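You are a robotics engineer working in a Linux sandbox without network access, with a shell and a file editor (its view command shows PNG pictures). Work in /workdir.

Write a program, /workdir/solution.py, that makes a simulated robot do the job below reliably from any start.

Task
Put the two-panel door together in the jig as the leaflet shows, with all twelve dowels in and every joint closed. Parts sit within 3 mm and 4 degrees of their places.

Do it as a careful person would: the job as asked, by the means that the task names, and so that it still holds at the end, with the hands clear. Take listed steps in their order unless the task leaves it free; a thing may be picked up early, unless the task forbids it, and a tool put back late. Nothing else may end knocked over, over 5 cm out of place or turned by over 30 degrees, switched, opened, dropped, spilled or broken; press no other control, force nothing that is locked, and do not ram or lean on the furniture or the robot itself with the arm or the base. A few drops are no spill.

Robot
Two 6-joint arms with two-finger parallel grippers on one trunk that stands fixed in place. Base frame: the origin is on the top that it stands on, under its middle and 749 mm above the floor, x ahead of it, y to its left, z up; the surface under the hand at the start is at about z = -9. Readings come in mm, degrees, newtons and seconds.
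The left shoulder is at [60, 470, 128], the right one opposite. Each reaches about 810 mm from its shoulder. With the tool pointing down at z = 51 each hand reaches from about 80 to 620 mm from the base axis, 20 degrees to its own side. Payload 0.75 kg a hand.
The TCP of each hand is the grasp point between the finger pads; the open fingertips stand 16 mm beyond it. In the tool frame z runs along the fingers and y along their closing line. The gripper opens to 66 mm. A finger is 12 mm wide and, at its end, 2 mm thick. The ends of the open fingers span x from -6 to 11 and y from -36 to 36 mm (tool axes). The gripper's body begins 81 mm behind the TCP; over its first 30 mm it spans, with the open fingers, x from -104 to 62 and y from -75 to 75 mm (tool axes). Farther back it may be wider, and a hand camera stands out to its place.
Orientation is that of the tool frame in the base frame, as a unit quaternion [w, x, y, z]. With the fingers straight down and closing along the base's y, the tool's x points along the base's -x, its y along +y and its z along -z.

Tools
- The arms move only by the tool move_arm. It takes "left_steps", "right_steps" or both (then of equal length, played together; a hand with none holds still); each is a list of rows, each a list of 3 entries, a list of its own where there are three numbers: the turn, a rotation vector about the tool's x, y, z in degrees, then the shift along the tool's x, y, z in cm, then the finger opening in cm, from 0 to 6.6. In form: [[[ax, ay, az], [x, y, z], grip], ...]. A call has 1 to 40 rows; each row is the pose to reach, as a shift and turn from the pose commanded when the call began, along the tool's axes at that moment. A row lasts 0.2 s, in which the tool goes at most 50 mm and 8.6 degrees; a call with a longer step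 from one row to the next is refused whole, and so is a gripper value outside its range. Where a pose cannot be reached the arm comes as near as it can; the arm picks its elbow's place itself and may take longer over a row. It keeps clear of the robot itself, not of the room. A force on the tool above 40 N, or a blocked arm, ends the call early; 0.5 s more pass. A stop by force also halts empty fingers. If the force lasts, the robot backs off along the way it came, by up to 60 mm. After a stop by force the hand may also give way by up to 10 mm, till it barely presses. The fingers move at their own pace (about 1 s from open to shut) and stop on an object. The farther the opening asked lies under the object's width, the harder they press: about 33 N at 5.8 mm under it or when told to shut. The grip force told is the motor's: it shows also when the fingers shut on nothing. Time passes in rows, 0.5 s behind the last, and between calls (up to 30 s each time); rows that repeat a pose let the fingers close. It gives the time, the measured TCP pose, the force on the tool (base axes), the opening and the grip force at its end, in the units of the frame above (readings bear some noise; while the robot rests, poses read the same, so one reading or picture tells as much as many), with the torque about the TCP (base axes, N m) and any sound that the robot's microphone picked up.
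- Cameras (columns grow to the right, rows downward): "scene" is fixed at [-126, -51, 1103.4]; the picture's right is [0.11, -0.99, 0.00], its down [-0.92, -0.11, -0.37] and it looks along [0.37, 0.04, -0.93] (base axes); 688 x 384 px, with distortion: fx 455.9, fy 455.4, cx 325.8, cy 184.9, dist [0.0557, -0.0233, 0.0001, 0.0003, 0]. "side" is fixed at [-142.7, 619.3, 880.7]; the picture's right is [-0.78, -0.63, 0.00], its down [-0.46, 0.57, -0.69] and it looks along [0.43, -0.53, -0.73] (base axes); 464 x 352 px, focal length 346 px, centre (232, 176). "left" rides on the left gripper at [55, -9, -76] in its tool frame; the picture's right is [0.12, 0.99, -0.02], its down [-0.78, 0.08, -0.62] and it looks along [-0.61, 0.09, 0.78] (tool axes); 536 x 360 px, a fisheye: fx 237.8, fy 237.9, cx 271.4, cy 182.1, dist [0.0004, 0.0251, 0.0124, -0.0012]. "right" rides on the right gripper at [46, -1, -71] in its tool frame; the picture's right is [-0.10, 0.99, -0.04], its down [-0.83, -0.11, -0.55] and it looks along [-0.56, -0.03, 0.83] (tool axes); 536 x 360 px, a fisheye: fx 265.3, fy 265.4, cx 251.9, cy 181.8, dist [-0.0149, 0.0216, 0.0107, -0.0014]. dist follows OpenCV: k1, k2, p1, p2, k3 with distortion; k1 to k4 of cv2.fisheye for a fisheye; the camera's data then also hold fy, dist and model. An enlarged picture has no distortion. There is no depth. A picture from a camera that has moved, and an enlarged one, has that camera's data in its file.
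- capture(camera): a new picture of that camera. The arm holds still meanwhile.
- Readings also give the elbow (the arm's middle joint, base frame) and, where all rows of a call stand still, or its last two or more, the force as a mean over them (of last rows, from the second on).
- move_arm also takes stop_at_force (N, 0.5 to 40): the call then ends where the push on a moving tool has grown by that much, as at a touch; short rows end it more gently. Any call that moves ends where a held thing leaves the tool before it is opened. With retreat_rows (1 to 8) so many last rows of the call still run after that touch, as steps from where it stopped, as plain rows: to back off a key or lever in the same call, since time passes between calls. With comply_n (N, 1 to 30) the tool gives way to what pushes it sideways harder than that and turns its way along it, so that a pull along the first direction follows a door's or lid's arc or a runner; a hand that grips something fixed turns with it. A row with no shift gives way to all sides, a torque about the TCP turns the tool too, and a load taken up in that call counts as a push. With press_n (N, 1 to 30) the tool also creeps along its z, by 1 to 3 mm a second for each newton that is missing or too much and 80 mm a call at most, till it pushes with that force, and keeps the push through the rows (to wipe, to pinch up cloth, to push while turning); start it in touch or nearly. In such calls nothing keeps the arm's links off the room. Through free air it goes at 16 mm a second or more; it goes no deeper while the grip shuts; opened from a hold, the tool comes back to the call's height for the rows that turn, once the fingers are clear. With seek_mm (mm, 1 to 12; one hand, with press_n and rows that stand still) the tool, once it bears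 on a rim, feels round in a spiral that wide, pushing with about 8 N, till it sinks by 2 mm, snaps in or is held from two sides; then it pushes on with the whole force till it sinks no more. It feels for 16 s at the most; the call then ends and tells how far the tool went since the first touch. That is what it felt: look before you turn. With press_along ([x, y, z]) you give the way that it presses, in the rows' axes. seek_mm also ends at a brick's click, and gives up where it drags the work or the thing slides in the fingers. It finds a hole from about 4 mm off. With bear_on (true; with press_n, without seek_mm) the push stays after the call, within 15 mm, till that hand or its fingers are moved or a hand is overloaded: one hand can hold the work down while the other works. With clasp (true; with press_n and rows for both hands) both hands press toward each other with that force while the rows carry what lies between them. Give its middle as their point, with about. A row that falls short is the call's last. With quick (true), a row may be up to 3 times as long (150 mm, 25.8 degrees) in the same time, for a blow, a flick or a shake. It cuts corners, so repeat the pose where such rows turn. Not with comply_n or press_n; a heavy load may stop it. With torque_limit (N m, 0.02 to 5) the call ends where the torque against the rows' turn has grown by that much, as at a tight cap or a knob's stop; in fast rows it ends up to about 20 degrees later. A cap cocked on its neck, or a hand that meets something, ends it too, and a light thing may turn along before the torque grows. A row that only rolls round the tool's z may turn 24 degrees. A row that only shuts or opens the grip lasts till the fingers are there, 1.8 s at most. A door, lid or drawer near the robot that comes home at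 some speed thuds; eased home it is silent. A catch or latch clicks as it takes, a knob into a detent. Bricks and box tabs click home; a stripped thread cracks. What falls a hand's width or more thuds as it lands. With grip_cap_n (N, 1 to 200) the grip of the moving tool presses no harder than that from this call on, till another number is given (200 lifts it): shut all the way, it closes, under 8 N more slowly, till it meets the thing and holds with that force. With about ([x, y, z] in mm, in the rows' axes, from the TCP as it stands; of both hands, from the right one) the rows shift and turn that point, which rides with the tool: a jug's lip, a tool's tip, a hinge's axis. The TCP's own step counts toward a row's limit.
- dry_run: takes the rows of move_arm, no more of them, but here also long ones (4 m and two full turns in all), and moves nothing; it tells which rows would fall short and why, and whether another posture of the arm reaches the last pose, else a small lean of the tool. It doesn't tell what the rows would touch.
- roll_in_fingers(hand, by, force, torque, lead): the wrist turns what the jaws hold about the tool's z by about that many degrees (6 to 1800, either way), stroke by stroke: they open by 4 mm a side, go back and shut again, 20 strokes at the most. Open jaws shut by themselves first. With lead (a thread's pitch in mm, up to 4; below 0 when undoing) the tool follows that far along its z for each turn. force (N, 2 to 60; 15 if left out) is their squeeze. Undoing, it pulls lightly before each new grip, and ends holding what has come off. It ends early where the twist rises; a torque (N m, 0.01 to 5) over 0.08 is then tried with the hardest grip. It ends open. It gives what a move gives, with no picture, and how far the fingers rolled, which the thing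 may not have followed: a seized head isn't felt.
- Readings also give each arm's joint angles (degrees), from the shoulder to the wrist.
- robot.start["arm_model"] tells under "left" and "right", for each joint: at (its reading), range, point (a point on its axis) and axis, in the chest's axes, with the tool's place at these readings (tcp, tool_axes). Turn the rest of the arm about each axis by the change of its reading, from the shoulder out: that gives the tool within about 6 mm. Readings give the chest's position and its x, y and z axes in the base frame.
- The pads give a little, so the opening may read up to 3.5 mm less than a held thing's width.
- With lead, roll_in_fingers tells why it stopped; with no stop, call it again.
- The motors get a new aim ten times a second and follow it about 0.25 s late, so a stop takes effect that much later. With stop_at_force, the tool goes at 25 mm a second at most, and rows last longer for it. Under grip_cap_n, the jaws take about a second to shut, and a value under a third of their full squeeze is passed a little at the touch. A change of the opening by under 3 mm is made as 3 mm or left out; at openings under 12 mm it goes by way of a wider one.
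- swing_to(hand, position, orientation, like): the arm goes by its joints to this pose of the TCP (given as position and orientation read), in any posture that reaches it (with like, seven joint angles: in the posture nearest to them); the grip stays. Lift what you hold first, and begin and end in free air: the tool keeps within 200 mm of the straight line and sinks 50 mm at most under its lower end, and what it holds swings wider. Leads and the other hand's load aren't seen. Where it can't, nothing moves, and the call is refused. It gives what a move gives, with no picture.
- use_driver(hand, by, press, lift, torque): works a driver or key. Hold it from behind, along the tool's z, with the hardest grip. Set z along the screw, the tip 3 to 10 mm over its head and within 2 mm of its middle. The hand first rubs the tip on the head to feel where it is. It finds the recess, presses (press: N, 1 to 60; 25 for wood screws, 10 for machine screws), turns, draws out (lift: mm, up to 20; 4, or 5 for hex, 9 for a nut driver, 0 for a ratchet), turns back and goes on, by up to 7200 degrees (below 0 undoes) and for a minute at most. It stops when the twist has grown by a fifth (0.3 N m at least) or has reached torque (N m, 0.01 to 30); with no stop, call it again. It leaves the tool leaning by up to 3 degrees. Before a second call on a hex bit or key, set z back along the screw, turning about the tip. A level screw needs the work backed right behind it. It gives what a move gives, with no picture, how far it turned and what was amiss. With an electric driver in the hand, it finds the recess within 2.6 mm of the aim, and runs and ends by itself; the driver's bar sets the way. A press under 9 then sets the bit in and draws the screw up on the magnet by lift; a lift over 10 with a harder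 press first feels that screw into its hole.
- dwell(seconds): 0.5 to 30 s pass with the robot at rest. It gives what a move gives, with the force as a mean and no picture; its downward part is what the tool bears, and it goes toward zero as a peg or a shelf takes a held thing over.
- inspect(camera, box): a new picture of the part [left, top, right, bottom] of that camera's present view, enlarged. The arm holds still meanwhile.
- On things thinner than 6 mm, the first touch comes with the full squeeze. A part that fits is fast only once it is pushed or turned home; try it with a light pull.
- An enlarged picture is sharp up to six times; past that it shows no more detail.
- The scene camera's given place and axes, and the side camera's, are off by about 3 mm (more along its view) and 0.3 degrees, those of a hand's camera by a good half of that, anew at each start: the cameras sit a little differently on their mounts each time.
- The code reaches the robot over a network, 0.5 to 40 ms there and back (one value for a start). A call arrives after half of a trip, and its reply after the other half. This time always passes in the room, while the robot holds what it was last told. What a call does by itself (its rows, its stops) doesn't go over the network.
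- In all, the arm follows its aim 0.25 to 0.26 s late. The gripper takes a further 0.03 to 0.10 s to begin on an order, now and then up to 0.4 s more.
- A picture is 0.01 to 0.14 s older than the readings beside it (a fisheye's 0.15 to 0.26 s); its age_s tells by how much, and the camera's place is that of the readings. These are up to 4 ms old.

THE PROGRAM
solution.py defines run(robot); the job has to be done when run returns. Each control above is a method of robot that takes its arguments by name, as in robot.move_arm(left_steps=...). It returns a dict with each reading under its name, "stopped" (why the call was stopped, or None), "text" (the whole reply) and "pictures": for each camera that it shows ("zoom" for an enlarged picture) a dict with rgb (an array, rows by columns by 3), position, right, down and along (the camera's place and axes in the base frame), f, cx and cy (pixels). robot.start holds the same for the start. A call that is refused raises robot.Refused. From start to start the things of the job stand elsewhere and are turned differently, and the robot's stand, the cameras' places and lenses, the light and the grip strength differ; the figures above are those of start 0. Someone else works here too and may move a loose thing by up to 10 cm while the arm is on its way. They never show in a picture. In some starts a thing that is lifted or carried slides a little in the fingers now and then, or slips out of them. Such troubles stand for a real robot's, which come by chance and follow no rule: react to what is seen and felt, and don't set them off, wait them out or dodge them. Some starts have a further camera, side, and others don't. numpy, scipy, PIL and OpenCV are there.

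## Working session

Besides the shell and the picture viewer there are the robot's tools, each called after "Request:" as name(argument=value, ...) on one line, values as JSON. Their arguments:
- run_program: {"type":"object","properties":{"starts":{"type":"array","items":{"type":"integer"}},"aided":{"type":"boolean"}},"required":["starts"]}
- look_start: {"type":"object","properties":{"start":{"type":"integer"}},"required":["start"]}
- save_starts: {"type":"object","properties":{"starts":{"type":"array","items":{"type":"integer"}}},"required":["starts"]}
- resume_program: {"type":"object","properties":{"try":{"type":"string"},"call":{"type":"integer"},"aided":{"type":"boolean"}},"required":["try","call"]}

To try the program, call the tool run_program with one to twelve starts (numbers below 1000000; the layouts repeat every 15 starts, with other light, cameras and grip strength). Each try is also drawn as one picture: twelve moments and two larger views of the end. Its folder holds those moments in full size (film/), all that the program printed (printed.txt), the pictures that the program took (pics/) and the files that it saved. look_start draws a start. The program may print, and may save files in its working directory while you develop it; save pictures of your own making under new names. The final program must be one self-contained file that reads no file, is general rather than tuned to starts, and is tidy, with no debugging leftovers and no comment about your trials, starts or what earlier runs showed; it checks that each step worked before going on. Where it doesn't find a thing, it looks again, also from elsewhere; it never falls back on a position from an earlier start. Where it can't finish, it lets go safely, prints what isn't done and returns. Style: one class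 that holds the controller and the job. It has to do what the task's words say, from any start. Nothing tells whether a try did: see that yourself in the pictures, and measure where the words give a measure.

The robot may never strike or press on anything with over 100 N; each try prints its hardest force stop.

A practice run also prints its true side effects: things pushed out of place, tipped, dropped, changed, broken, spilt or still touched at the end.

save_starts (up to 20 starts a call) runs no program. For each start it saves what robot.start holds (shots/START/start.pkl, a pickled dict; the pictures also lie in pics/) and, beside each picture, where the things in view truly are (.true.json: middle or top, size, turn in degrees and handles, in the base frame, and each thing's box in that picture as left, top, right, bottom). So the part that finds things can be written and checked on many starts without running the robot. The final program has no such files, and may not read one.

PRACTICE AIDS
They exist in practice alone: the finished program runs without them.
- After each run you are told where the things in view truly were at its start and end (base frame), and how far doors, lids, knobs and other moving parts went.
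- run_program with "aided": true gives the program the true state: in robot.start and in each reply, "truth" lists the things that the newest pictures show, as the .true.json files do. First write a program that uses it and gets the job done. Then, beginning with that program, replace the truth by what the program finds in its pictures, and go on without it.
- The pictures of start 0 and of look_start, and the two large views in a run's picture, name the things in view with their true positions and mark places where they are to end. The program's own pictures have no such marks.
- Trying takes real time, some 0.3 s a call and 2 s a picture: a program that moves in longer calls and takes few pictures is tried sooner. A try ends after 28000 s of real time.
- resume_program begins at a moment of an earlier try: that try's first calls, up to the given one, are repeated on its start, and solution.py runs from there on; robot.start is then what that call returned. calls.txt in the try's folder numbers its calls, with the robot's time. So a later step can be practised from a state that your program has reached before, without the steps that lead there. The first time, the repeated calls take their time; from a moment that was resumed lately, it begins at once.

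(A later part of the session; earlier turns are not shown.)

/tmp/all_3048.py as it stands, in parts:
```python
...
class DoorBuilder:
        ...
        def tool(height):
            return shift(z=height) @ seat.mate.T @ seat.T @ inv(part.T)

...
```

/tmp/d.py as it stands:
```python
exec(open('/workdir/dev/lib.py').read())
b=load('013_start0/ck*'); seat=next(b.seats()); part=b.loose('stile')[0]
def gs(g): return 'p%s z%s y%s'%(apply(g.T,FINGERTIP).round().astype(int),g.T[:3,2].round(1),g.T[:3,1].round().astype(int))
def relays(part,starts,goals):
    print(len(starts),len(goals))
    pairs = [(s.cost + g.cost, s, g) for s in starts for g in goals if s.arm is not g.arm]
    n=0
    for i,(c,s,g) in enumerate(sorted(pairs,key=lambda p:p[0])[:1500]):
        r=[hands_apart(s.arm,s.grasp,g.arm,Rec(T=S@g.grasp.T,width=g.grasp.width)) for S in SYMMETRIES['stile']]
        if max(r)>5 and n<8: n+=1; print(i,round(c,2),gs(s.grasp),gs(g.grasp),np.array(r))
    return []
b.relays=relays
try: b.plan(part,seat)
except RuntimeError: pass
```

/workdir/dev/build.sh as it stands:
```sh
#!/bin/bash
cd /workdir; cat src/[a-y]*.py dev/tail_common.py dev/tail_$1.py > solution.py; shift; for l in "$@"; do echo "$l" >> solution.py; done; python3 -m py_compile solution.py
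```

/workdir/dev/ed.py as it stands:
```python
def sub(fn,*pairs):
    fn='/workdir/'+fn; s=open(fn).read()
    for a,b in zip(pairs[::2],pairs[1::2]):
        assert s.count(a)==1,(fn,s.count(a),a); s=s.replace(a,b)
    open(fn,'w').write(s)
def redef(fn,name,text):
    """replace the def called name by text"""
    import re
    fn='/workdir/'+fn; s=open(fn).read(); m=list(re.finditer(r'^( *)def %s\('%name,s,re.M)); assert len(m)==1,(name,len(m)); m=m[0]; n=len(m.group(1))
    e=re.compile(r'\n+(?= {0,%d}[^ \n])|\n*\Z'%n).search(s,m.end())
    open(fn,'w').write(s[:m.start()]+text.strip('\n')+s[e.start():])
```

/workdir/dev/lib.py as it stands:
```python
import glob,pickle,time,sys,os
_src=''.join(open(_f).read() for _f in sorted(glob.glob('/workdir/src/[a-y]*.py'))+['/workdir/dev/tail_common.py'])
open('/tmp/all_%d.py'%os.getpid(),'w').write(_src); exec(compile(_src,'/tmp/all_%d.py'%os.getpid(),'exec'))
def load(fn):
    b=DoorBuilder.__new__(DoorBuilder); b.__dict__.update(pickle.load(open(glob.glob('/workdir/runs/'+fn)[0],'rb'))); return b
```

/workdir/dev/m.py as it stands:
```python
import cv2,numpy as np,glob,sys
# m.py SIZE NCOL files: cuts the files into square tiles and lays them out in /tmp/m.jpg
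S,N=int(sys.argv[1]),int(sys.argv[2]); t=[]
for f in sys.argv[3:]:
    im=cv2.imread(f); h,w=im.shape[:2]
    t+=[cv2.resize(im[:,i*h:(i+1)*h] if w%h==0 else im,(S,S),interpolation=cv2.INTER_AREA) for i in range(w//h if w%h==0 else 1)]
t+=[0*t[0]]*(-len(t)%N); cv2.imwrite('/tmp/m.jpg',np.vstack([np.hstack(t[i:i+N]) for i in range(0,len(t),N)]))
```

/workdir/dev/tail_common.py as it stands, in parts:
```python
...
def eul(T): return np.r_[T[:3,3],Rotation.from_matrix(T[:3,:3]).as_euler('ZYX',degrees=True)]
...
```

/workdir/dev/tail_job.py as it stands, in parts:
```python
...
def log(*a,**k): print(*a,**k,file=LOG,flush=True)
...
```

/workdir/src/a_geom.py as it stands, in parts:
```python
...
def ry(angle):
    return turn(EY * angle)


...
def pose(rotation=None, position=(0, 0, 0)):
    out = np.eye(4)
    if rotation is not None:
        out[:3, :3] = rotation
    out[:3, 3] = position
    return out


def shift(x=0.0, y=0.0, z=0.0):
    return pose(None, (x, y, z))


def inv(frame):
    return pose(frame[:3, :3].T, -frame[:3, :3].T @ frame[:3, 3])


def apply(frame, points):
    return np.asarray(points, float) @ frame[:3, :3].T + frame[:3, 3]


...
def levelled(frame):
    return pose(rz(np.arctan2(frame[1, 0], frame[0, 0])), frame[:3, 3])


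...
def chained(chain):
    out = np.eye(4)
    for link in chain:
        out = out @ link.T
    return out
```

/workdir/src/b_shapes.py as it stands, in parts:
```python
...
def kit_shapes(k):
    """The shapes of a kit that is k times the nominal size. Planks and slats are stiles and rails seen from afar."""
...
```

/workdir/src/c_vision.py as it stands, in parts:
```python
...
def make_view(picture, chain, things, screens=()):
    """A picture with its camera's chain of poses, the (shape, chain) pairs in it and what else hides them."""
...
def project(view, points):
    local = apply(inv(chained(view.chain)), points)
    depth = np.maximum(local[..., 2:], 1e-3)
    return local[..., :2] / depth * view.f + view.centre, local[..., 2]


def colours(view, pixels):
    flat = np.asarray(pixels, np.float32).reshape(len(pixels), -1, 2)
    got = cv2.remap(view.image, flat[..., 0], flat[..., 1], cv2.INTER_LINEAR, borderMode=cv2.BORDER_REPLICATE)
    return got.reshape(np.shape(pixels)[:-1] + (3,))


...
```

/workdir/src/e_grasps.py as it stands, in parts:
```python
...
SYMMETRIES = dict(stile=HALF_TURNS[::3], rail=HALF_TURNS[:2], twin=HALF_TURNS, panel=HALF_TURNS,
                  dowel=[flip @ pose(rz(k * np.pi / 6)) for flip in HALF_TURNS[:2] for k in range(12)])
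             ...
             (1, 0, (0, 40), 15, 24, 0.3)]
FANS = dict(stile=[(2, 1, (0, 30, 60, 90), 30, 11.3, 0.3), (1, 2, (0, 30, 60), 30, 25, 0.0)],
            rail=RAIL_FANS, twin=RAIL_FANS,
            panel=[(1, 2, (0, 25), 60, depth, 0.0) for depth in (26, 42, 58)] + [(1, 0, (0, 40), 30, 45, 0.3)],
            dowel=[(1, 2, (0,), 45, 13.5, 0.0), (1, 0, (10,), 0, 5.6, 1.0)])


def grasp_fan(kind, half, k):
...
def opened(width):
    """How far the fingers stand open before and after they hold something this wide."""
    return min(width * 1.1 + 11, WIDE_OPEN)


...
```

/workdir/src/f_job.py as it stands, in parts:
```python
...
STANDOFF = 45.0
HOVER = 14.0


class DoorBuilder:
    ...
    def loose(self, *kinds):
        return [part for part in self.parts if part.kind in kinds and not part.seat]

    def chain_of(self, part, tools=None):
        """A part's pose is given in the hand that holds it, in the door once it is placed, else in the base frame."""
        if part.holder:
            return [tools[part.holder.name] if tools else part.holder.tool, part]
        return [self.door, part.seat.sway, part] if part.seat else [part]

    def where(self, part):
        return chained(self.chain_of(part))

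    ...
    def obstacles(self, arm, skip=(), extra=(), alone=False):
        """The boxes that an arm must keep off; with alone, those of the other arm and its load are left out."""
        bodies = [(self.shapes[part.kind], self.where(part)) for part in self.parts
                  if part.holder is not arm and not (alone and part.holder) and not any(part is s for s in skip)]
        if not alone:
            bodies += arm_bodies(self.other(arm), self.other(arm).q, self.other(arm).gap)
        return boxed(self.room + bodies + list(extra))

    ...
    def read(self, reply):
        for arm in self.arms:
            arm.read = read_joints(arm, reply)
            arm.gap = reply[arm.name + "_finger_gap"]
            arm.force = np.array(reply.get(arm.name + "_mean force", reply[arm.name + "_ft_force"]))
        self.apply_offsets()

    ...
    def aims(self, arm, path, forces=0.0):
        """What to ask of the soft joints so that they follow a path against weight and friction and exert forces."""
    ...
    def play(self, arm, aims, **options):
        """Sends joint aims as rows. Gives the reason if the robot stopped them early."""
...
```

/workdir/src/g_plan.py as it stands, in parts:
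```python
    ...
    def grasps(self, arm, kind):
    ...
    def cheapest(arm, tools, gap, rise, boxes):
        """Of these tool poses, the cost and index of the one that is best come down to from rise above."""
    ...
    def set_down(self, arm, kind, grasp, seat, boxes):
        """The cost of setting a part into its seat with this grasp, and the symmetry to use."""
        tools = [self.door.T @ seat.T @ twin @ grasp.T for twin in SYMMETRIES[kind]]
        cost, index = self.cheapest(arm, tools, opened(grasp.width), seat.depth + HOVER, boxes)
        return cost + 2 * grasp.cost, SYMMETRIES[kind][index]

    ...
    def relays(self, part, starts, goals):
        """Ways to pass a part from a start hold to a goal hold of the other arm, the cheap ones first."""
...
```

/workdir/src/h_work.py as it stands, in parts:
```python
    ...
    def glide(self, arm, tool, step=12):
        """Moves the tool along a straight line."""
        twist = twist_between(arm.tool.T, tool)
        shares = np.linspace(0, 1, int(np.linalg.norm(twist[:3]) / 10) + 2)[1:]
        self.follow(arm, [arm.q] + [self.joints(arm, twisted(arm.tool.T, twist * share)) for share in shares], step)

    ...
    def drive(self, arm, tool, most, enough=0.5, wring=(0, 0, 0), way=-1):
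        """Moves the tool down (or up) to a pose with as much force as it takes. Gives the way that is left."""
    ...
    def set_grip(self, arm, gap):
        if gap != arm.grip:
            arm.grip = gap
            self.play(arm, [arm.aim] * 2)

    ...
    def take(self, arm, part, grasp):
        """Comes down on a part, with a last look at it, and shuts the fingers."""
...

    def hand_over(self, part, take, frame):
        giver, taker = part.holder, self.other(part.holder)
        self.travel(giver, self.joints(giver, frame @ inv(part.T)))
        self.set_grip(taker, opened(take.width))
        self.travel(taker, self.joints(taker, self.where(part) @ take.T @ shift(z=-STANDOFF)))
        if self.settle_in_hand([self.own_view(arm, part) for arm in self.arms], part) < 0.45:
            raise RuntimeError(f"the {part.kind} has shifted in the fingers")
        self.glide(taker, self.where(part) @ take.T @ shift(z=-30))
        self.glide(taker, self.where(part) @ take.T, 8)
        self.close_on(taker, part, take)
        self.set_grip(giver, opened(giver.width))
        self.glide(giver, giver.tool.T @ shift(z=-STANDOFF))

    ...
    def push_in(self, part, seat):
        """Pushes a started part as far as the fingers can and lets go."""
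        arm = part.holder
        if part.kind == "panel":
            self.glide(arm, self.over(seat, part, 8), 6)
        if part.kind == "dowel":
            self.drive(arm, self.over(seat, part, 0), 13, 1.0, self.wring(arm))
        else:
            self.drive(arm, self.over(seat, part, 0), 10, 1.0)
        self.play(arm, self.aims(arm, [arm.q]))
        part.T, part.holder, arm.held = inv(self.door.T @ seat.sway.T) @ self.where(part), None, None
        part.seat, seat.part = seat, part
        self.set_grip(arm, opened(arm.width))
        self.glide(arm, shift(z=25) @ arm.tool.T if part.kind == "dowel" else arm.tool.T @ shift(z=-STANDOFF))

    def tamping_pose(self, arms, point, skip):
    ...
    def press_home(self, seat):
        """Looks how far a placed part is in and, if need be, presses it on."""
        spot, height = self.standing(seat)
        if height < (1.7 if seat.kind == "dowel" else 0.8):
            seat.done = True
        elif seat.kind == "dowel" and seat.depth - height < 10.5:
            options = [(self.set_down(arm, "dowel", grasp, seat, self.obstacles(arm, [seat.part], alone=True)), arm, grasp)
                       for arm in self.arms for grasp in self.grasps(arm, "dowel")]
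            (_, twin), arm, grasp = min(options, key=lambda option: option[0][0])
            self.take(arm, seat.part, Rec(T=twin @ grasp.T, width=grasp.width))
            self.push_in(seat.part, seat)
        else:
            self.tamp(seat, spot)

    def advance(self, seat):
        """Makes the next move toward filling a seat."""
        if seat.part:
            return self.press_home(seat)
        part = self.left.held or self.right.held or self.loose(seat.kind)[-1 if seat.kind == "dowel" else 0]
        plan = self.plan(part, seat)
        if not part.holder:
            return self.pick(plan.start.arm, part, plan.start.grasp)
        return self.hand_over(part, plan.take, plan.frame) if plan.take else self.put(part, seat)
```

View /tmp/m.jpg

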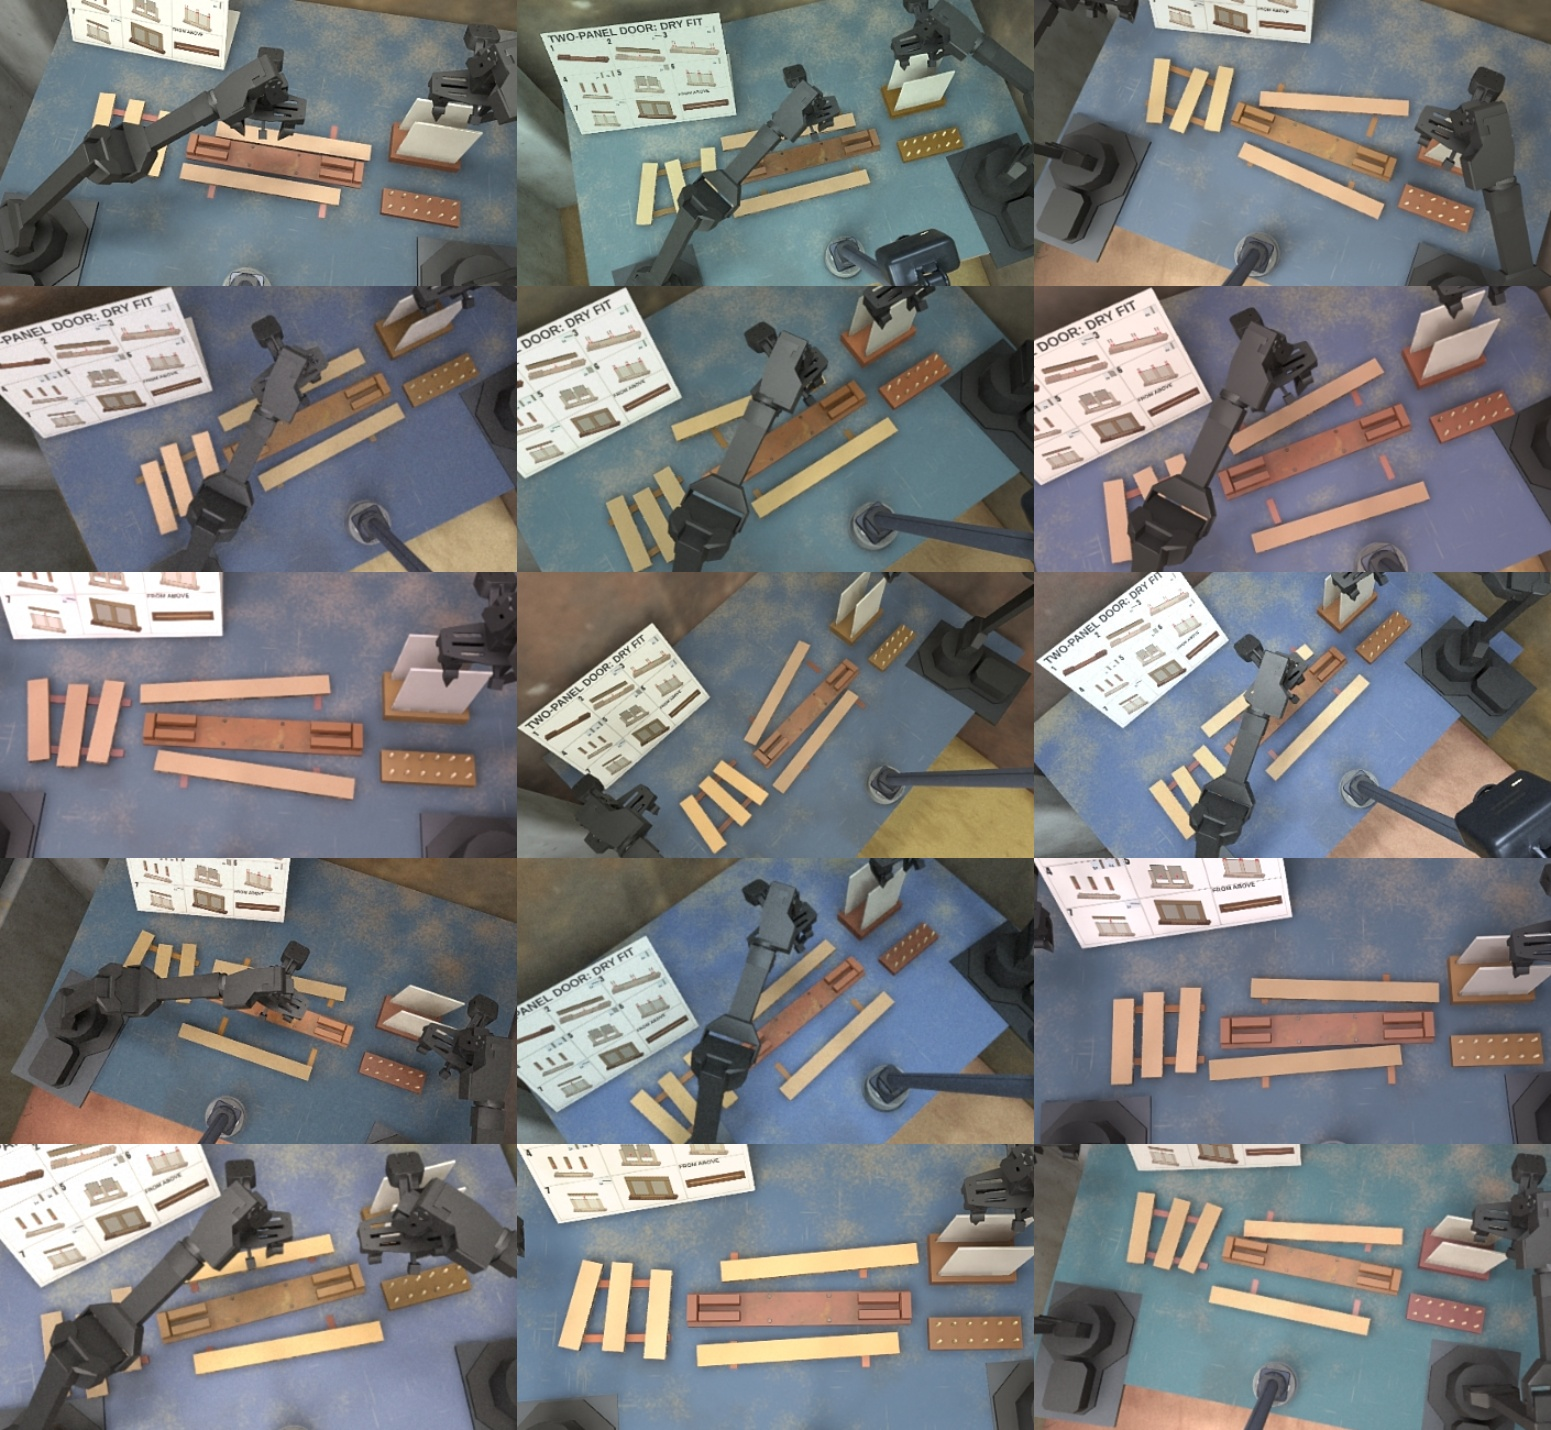

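```bash
cd /workdir && cat > /tmp/t.py <<'E'
exec(open('/workdir/dev/lib.py').read())
out=[]
for s in (0,1,2):
    b=load('013_start%d/ck*'%s); d=pickle.load(open('/workdir/runs/013_start%d/log.pkl'%s,'rb'))
    pics=[r['pictures']['zoom'] for n,k,r in d['log'] if n=='inspect' and k['camera']=='scene']
    v=make_view(pics[1],[b.scene],[])
    g=np.stack(np.meshgrid(np.arange(-250,250,1.),np.arange(-200,200,1.)),-1)
    P=apply(b.jig.T,np.dstack([g,np.full(g.shape[:2],6)])*b.scale)
    im=colours(v,project(v,P)[0]).clip(0,255).astype(np.uint8)[...,::-1].copy()
    for y in (-150,-100,-50,50,100,150): im[200+y,::4]=255; im[::4,250+y]=255
    out.append(im); print(b.scale,b.table,[apply(inv(b.jig.T),p.T[:3,3]).round() for p in b.parts if p.kind=='stile'])
cv2.imwrite('/tmp/m.jpg',np.hstack(out))
E
python3 /tmp/t.py
```

```text
0.9328533974383574 -9.147114478259718 [array([23., 67.,  9.]), array([-35., -56.,   8.])]
0.9376027520510454 -2.2323288611847376 [array([35., 99.,  9.]), array([ 23., -81.,   9.])]
0.965776861197792 -10.204925479971196 [array([ -16., -112.,    7.]), array([-29.,  99.,   9.])]
```

View /tmp/m.jpg

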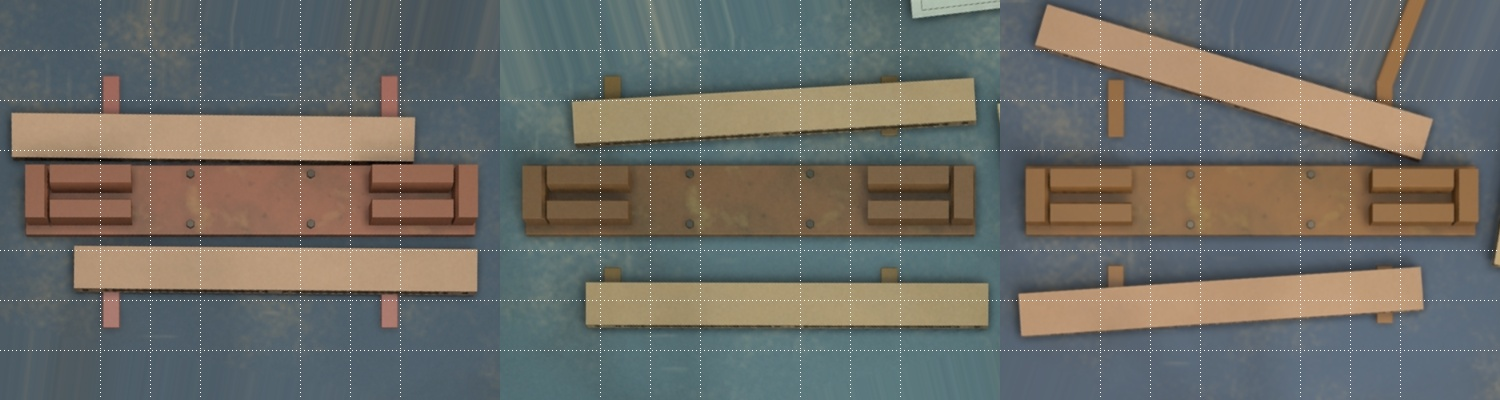

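```bash
cd /workdir
python3 - <<'E'
import sys; sys.path.insert(0,'dev')
from ed import *
F='src/g_plan.py'
redef(F,'plan','''
    def holds(self, part):
        """The ways to hold a part that can be had at once: the present one, or all that take it where it lies."""
        if part.holder:
            return [Rec(arm=part.holder, grasp=Rec(T=inv(part.T), width=part.holder.width, cost=0), cost=0)]
        found = []
        for arm in self.arms:
            boxes = self.obstacles(arm, skip=[part], alone=True)
            for grasp in self.grasps(arm, part.kind):
                tools = [self.where(part) @ twin @ grasp.T for twin in SYMMETRIES[part.kind]]
                tools = [tool for tool in tools if tool[2, 2] < -0.4]
                cost, index = self.cheapest(arm, tools, opened(grasp.width), STANDOFF, boxes)
                if cost < np.inf:
                    hold = Rec(T=inv(self.where(part)) @ tools[index], width=grasp.width, cost=grasp.cost)
                    found.append(Rec(arm=arm, grasp=hold, cost=cost + grasp.cost))
        return found

    def plan(self, part, seat):
        """The next move that brings a part nearer to its seat: a hold to start from and, maybe, a hand-over; or None."""
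        starts, goals, spares, plans = [hold for hold in self.holds(part) if hold.grasp.cost < LIFTABLE], [], [], []
        for arm in self.arms:
            boxes = self.obstacles(arm, skip=[part], alone=True)
            plans += [Rec(cost=start.cost + self.set_down(arm, part.kind, start.grasp, seat, boxes)[0], start=start, take=None)
                      for start in starts if start.arm is arm]
            for grasp in self.grasps(arm, part.kind):
                if grasp.cost < LIFTABLE:
                    spares.append(Rec(arm=arm, grasp=grasp, cost=grasp.cost + 10))
                    goals.append(Rec(arm=arm, grasp=grasp, cost=self.set_down(arm, part.kind, grasp, seat, boxes)[0]))
        goals = [goal for goal in goals if goal.cost < np.inf]
        plans = [plan for plan in plans if plan.cost < np.inf]
        if not plans or min(plan.cost for plan in plans) > 3:
            plans += itertools.islice(self.relays(part, starts, goals), 6)
        if not plans and goals:
            plans += itertools.islice(self.relays(part, starts, spares), 6)
        return min(plans, key=lambda plan: plan.cost, default=None)
''')
sub('src/e_grasps.py','''FANS = dict(stile=[(2, 1, (0, 30, 60, 90), 30, 11.3, 0.3), (1, 2, (0, 30, 60), 30, 25, 0.0)],''',
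'''FANS = dict(stile=[(2, 1, (0, 30, 60, 90), 30, 11.3, 0.3), (2, 1, (0, 45, 130, 180), 45, 9, 1.0), (1, 2, (0, 30, 60), 30, 25, 0.0)],''',
'''            dowel=[(1, 2, (0,), 45, 13.5, 0.0), (1, 0, (10,), 0, 5.6, 1.0)])
''','''            dowel=[(1, 2, (0,), 45, 13.5, 0.0), (1, 0, (10,), 0, 5.6, 1.0)])
LIFTABLE = 5.0
''')
F='src/h_work.py'
sub(F,'    def hand_over(self','''    def let_go(self, arm, seat=None):
        """Opens the fingers without strain in the arm and draws the hand back."""
        part = arm.held
        self.play(arm, self.aims(arm, [arm.q]))
        frame = self.where(part)
        part.holder, part.seat, arm.held = None, seat, None
        part.T = inv(chained(self.chain_of(part)[:-1])) @ frame
        self.set_grip(arm, opened(arm.width))
        upward = part.kind == "dowel" or not seat
        self.glide(arm, shift(z=30) @ arm.tool.T if upward else arm.tool.T @ shift(z=-STANDOFF))

    def set_aside(self, part):
        """Lays a stile down so far from the jig that a hand can take it even when the door stands."""
        lying = inv(self.jig.T) @ part.T
        goal = self.jig.T @ pose(np.round(lying[:3, :3]), (lying[0, 3], np.copysign(ASIDE, lying[1, 3]), 9 * self.scale))
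        hold = min(self.holds(part), default=None, key=lambda hold: hold.cost + self.cheapest(
            hold.arm, [goal @ hold.grasp.T], opened(hold.grasp.width), STANDOFF, self.obstacles(hold.arm, [part], alone=True))[0])
        if hold is None:
            raise RuntimeError("no hand can get at the stile")
        self.take(hold.arm, part, hold.grasp)
        self.glide(hold.arm, shift(z=8) @ hold.arm.tool.T, 5)
        self.glide(hold.arm, shift(z=8) @ goal @ inv(part.T), 6)
        self.drive(hold.arm, goal @ inv(part.T), 2)
        self.let_go(hold.arm)

    def hand_over(self''',
'''        self.play(arm, self.aims(arm, [arm.q]))
        part.T, part.holder, arm.held = inv(self.door.T @ seat.sway.T) @ self.where(part), None, None
        part.seat, seat.part = seat, part
        self.set_grip(arm, opened(arm.width))
        self.glide(arm, shift(z=25) @ arm.tool.T if part.kind == "dowel" else arm.tool.T @ shift(z=-STANDOFF))
''','''        seat.part = part
        self.let_go(arm, seat)
''',
'''            options = [(self.set_down(arm, "dowel", grasp, seat, self.obstacles(arm, [seat.part], alone=True)), arm, grasp)
                       for arm in self.arms for grasp in self.grasps(arm, "dowel")]
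            (_, twin), arm, grasp = min(options, key=lambda option: option[0][0])
            self.take(arm, seat.part, Rec(T=twin @ grasp.T, width=grasp.width))
''','''            hold = min(self.holds(seat.part), key=lambda hold: hold.cost + self.set_down(
                hold.arm, "dowel", hold.grasp, seat, self.obstacles(hold.arm, [seat.part], alone=True))[0])
            self.take(hold.arm, seat.part, hold.grasp)
            upright = inv(self.door.T @ seat.T) @ self.where(seat.part)
            seat.part.T = seat.part.T @ inv(levelled(pose(upright[:3, :3])))
''',
'''        plan = self.plan(part, seat)
''','''        plan = self.plan(part, seat)
        if plan is None:
            return self.set_aside(part)
''')
sub('src/f_job.py','HOVER = 14.0\n','HOVER = 14.0\nASIDE = 105.0\n')
E
cat > /tmp/t.py <<'E'
exec(open('/workdir/dev/lib.py').read())
b=load('032_start1/ck_971*'); b.shapes=kit_shapes(b.scale)
seat=b.steps[18]; part=b.loose('stile')[0]
t=time.time()
for h in sorted(b.holds(part),key=lambda h:h.cost)[:5]: print(h.arm.name,h.cost,h.grasp.T[:3,3],(part.T@h.grasp.T)[:3,2])
print(time.time()-t)
L=inv(b.jig.T)@part.T
for y in (-105,105):
  for fl in (0,1):
    part.T=b.jig.T@pose(np.round(L[:3,:3])@ry(np.pi*fl),(20,y,9)); t=time.time()
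    p=b.plan(part,seat); print(y,fl,p and (p.cost,p.start.arm.name,p.start.grasp.T[:3,3],p.take and (p.take.T[:3,3],p.take.T[:3,2],eul(p.frame))),time.time()-t)
E
python3 /tmp/t.py
```

```text
left 7.25992762759572 [-128.28   14.51    0.  ] [-0.09 -0.7  -0.71]
left 7.583802305315871 [-130.51   12.29   -0.  ] [-0.06 -0.5  -0.87]
left 7.80527994531185 [-125.31   15.29    0.  ] [-0.06 -0.5  -0.87]
left 11.00430850149477 [-177.4    12.29   -0.  ] [-0.06 -0.5  -0.87]
left 11.02530843341211 [-172.2    15.29   -0.  ] [-0.06 -0.5  -0.87]
0.15037798881530762
-105 0 (np.float64(4.873789743908976), 'right', array([28.34, 12.68,  0.  ]), (array([-28.34,   0.  , -13.9 ]), array([ 0.26, -0.  ,  0.97]), array([234.23,  -0.4 , 291.61, -31.89, -24.39, 149.24]))) 0.4818298816680908
-105 1 (np.float64(4.842378482828952), 'right', array([-31.54,  13.14,   0.  ]), (array([  8.6 ,  -0.  , -11.36]), array([-0.5 ,  0.  ,  0.87]), array([302.23,   8.24, 288.42,  47.15,  22.9 , 158.03]))) 0.49106359481811523
105 0 (np.float64(4.8318940267283095), 'left', array([-28.34,  12.68,   0.  ]), (array([ 28.34,   0.  , -13.9 ]), array([-0.26,  0.  ,  0.97]), array([ 234.8 ,    0.4 ,  291.92, -147.07,   27.73,  151.6 ]))) 0.6536340713500977
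105 1 (np.float64(4.8244502284280335), 'right', array([-28.34,  12.68,   0.  ]), (array([ 28.34,   0.  , -13.9 ]), array([-0.26,  0.  ,  0.97]), array([235.15,  -0.4 , 292.14,  32.88, -27.59, 118.16]))) 0.6685280799865723
```

```bash
cd /workdir && python3 - <<'E'
import sys; sys.path.insert(0,'dev')
from ed import *
F='src/h_work.py'
sub(F,'''            hold = min(self.holds(seat.part), key=lambda hold: hold.cost + self.set_down(
                hold.arm, "dowel", hold.grasp, seat, self.obstacles(hold.arm, [seat.part], alone=True))[0])
            self.take(hold.arm, seat.part, hold.grasp)
            upright = inv(self.door.T @ seat.T) @ self.where(seat.part)
            seat.part.T = seat.part.T @ inv(levelled(pose(upright[:3, :3])))
''','''            hold = self.hold_for(seat.part, self.door.T @ seat.T)
            self.take(hold.arm, seat.part, hold.grasp)
''','''        hold = min(self.holds(part), default=None, key=lambda hold: hold.cost + self.cheapest(
            hold.arm, [goal @ hold.grasp.T], opened(hold.grasp.width), STANDOFF, self.obstacles(hold.arm, [part], alone=True))[0])
        if hold is None:
            raise RuntimeError("no hand can get at the stile")
''','''        hold = self.hold_for(part, goal)
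''')
sub('src/g_plan.py','    def plan(self, part, seat):','''    def hold_for(self, part, goal):
        """The best hold with which one hand moves a part from where it is to a pose close by."""
        holds = self.holds(part)
        for hold in holds:
            boxes = self.obstacles(hold.arm, skip=[part], alone=True)
            hold.cost += self.cheapest(hold.arm, [goal @ hold.grasp.T], opened(hold.grasp.width), STANDOFF, boxes)[0]
        if all(hold.cost == np.inf for hold in holds):
            raise RuntimeError(f"no hand can get at the {part.kind}")
        return min(holds, key=lambda hold: hold.cost)

    def plan(self, part, seat):''')
E
dev/build.sh job "RESUME=('032_start1',971)"
```

```text
(no output)
```

Request:
resume_program(try="032_start1", call=971, aided=true)

```text
start 1: the program ran to its end; ended at 2606 s after 247 calls; force stops 0; side effects: the hand isn't clear of pd stile0; picture: runs/033_start1/film.png
truly, at the start (base frame, mm): door stile middle [377.0, 22.0, 8.0], turned -98.0 degrees; door stile middle [199.0, 49.0, 8.0], turned -95.0 degrees; single-grooved rail middle [321.0, 267.0, 13.0], turned -103.0 degrees; twin-grooved rail middle [316.0, 354.0, 13.0], turned -92.0 degrees; single-grooved rail middle [334.0, 436.0, 13.0], turned -111.0 degrees; door panel middle [331.0, -344.0, 93.0], turned -95.0 degrees; door panel middle [396.0, -349.0, 93.0], turned -95.0 degrees; fluted dowel middle [201.0, -262.0, 21.0], turned -95.0 degrees; fluted dowel middle [199.0, -290.0, 21.0], turned -95.0 degrees; fluted dowel middle [197.0, -318.0, 21.0], turned -95.0 degrees; fluted dowel middle [194.0, -346.0, 21.0], turned -95.0 degrees; fluted dowel middle [192.0, -374.0, 21.0], turned -95.0 degrees; fluted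 dowel middle [190.0, -402.0, 21.0], turned -95.0 degrees; fluted dowel middle [233.0, -265.0, 21.0], turned -95.0 degrees; fluted dowel middle [231.0, -293.0, 21.0], turned -95.0 degrees; fluted dowel middle [228.0, -321.0, 21.0], turned -95.0 degrees
truly, at the end (base frame, mm): door stile middle [292.0, 5.0, 244.0], turned -95.0 degrees; door stile middle [295.0, 5.0, 27.0], turned 85.0 degrees; single-grooved rail middle [309.0, 172.0, 131.0], turned -95.0 degrees; twin-grooved rail middle [295.0, 5.0, 131.0], turned -95.0 degrees; single-grooved rail middle [281.0, -163.0, 131.0], turned 85.0 degrees; door panel middle [288.0, -79.0, 130.0], turned -95.0 degrees; door panel middle [302.0, 88.0, 130.0], turned -95.0 degrees; fluted dowel middle [295.0, 14.0, 212.0], turned -177.0 degrees; fluted dowel middle [282.0, -154.0, 219.0], turned 170.0 degrees; fluted dowel middle [294.0, -5.0, 212.0], turned 122.0 degrees; fluted dowel middle [281.0, -173.0, 212.0], turned 157.0 degrees; door leaflet middle [618.0, 335.0, 136.0], turned -102.0 degrees
Traceback (most recent call last):
  File "solution.py", line 1851, in run
    assert seat.done
           ^^^^^^^^^
AssertionError

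done 18 real 967 cpu 31
```

```bash
cd /workdir; cat runs/033_start1/log.txt
```

```text
== 18 stile t=0 
#975 take 0.97 [0.97 0.93] d [0.7 0.5 -0.2 0.3 0 0.1] 2/3[0.8 0.2 5.2] 2/3[1.1 0.4 0.7] 2/4[0.3 0.4 0.8] ck986 
#988 take 0.97 [0.97 0.93] d [-0.5 -0.3 0.9 -0.1 -0.1 0.1] ck992 
#998 hand_over 0.96 [0.96 0.92] d [-1 -0.3 -0.2 1.1 0 0.2] ck1004 
#1015 put 0.97 [0.77 0.73] d [0 -0.2 0.9 0.7 0.1 -0.1] 0/5[2.7 -0.2 0.7] 0/5[0.3 0.4 -0.4] 1/4[0 -0.1 -0.4] 3/2[-1.3 -0.4 -0.6] 6/9[-1.9 -0.7 -0.9] 
#1041 put 0.99 [0.98 0.95] d [0.5 0.3 0.1 -0.8 0.1 0.1] 0/6[-0.6 0.7 -1.2] 1/2[0 -0.3 -1.5] 3/6[-0.1 0.1 -2.1] 6/9[-2.1 -1.5 -3.] 0/4[0.6 -0.4 -2.7] 1/-1[-0.9 -0.6 -2.4] 3/6[-1.2 -0.9 -2.6] 6/9[-1.9 -1.7 -3.] 
#1065 put 0.99 [0.9 0.82] d [0.2 -0.3 0.2 0.2 -0.5 -0.1] 0/4[0.5 -0.5 -2.5] 1/5[-0.3 -0.5 -2.3] 3/6[-0.1 -0.3 -2.6] 6/7[-2.5 -1 -3.1] 2/6[0.3 -0.7 10.1] 4/4[-0.1 -1.2 10.1] 6/5[-0.8 -1.3 10.2] 10/9[-1.1 -1.9 9.9] ck1080 
#1092 standing 0.96 [0.95 0.91] d [0.7 0.1 0.1 0 -0.6 0.1] stands [[-0.2 -0.1 11.] [-0.2 -0.2 8.9]] 0/5[1.3 -0.9 0.] 2/6[-0.1 -0.1 11.6] 4/8[0.4 -0.7 10.] 4/11[0.2 -0.5 9.8] 6/10[0.1 -0.7 9.] 10/12[0.1 -0.9 7.5] 14/17[0.1 -1 6.3] 18/23[0.3 -1.5 6.1] 25/27[0.4 -1.3 5.] ck1110 
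#1119 standing 0.57 [0.57 0.5] d [1.2 -0.2 0.5 3.9 0 0.2] stands [[1.1 -0.7 3.4] [1.1 -1.6 3.4]] 0/10[-0.6 0.5 3.7] 2/8[-0.8 0.8 8.] 4/12[-1.1 0.9 7.1] 6/12[0.5 1.4 6.1] 10/16[0.6 1.8 5.6] 14/19[1 2.6 3.2] 14/20[1.7 3.1 3.2] 18/22[1.4 3.8 3.1] 25/27[1.5 4.5 3.1] ck1138 
#1150 standing 0.50 [0.44 0.41] d [0 0 -1.2 -1.7 0.1 -0.5] stands [[-0.1 -0.6 3.] [-0.1 1.9 3.6]] 0/4[0.6 -0.4 -0.5] 2/5[-0.3 -0.4 3.7] 4/10[1 -0.4 3.1] 6/11[-0.1 0.1 3.4] 10/16[0.7 -0.4 3.1] 14/18[-0.3 -0.6 2.8] 18/24[0.4 -0.5 2.6] 25/26[0.4 -0.2 2.4] ck1164 
#1172 standing 0.67 [0.48 0.6] d [0.4 -0.7 -3.4 -0.1 0.1 0.4] stands [[0.4 1.8 4.5] [0.3 -0.4 5.2]] 0/4[0.1 0.2 -1.2] 2/6[0.1 0.1 3.7] 4/10[-0.2 0.1 3.4] 6/11[0 0.1 3.2] 10/12[-0.1 0.6 3.] 14/19[0.5 0.3 3.] 18/22[0.3 0.4 3.1] 25/28[-0.1 0.6 2.8] ck1184 
#1193 standing 0.65 [0.53 0.62] d [0.6 -0.8 -2.4 0.2 -0.2 0.3] stands [[0.6 1.7 4.6] [0.6 -0.1 3.8]] 0/16[-1.5 -1.2 7.6] 2/12[-1.7 -0.7 13.2] 4/14[-1.3 -0.9 13.3] 6/17[-1.1 -0.9 13.3] 10/18[-0.2 -1.5 13.1] 14/20[-0.5 -1.6 12.7] 18/27[-0.4 -1.5 12.4] 25/34[-1.9 -1 11.3] ck1218 Traceback (most recent call last):
  File "solution.py", line 1851, in run
    assert seat.done
           ^^^^^^^^^
AssertionError
```

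```bash
cd /workdir && python3 dev/m.py 400 4 runs/033_start1/{1015_put,1092_standing,1119_standing,1193_standing}.jpg
```

```text
(no output)
```

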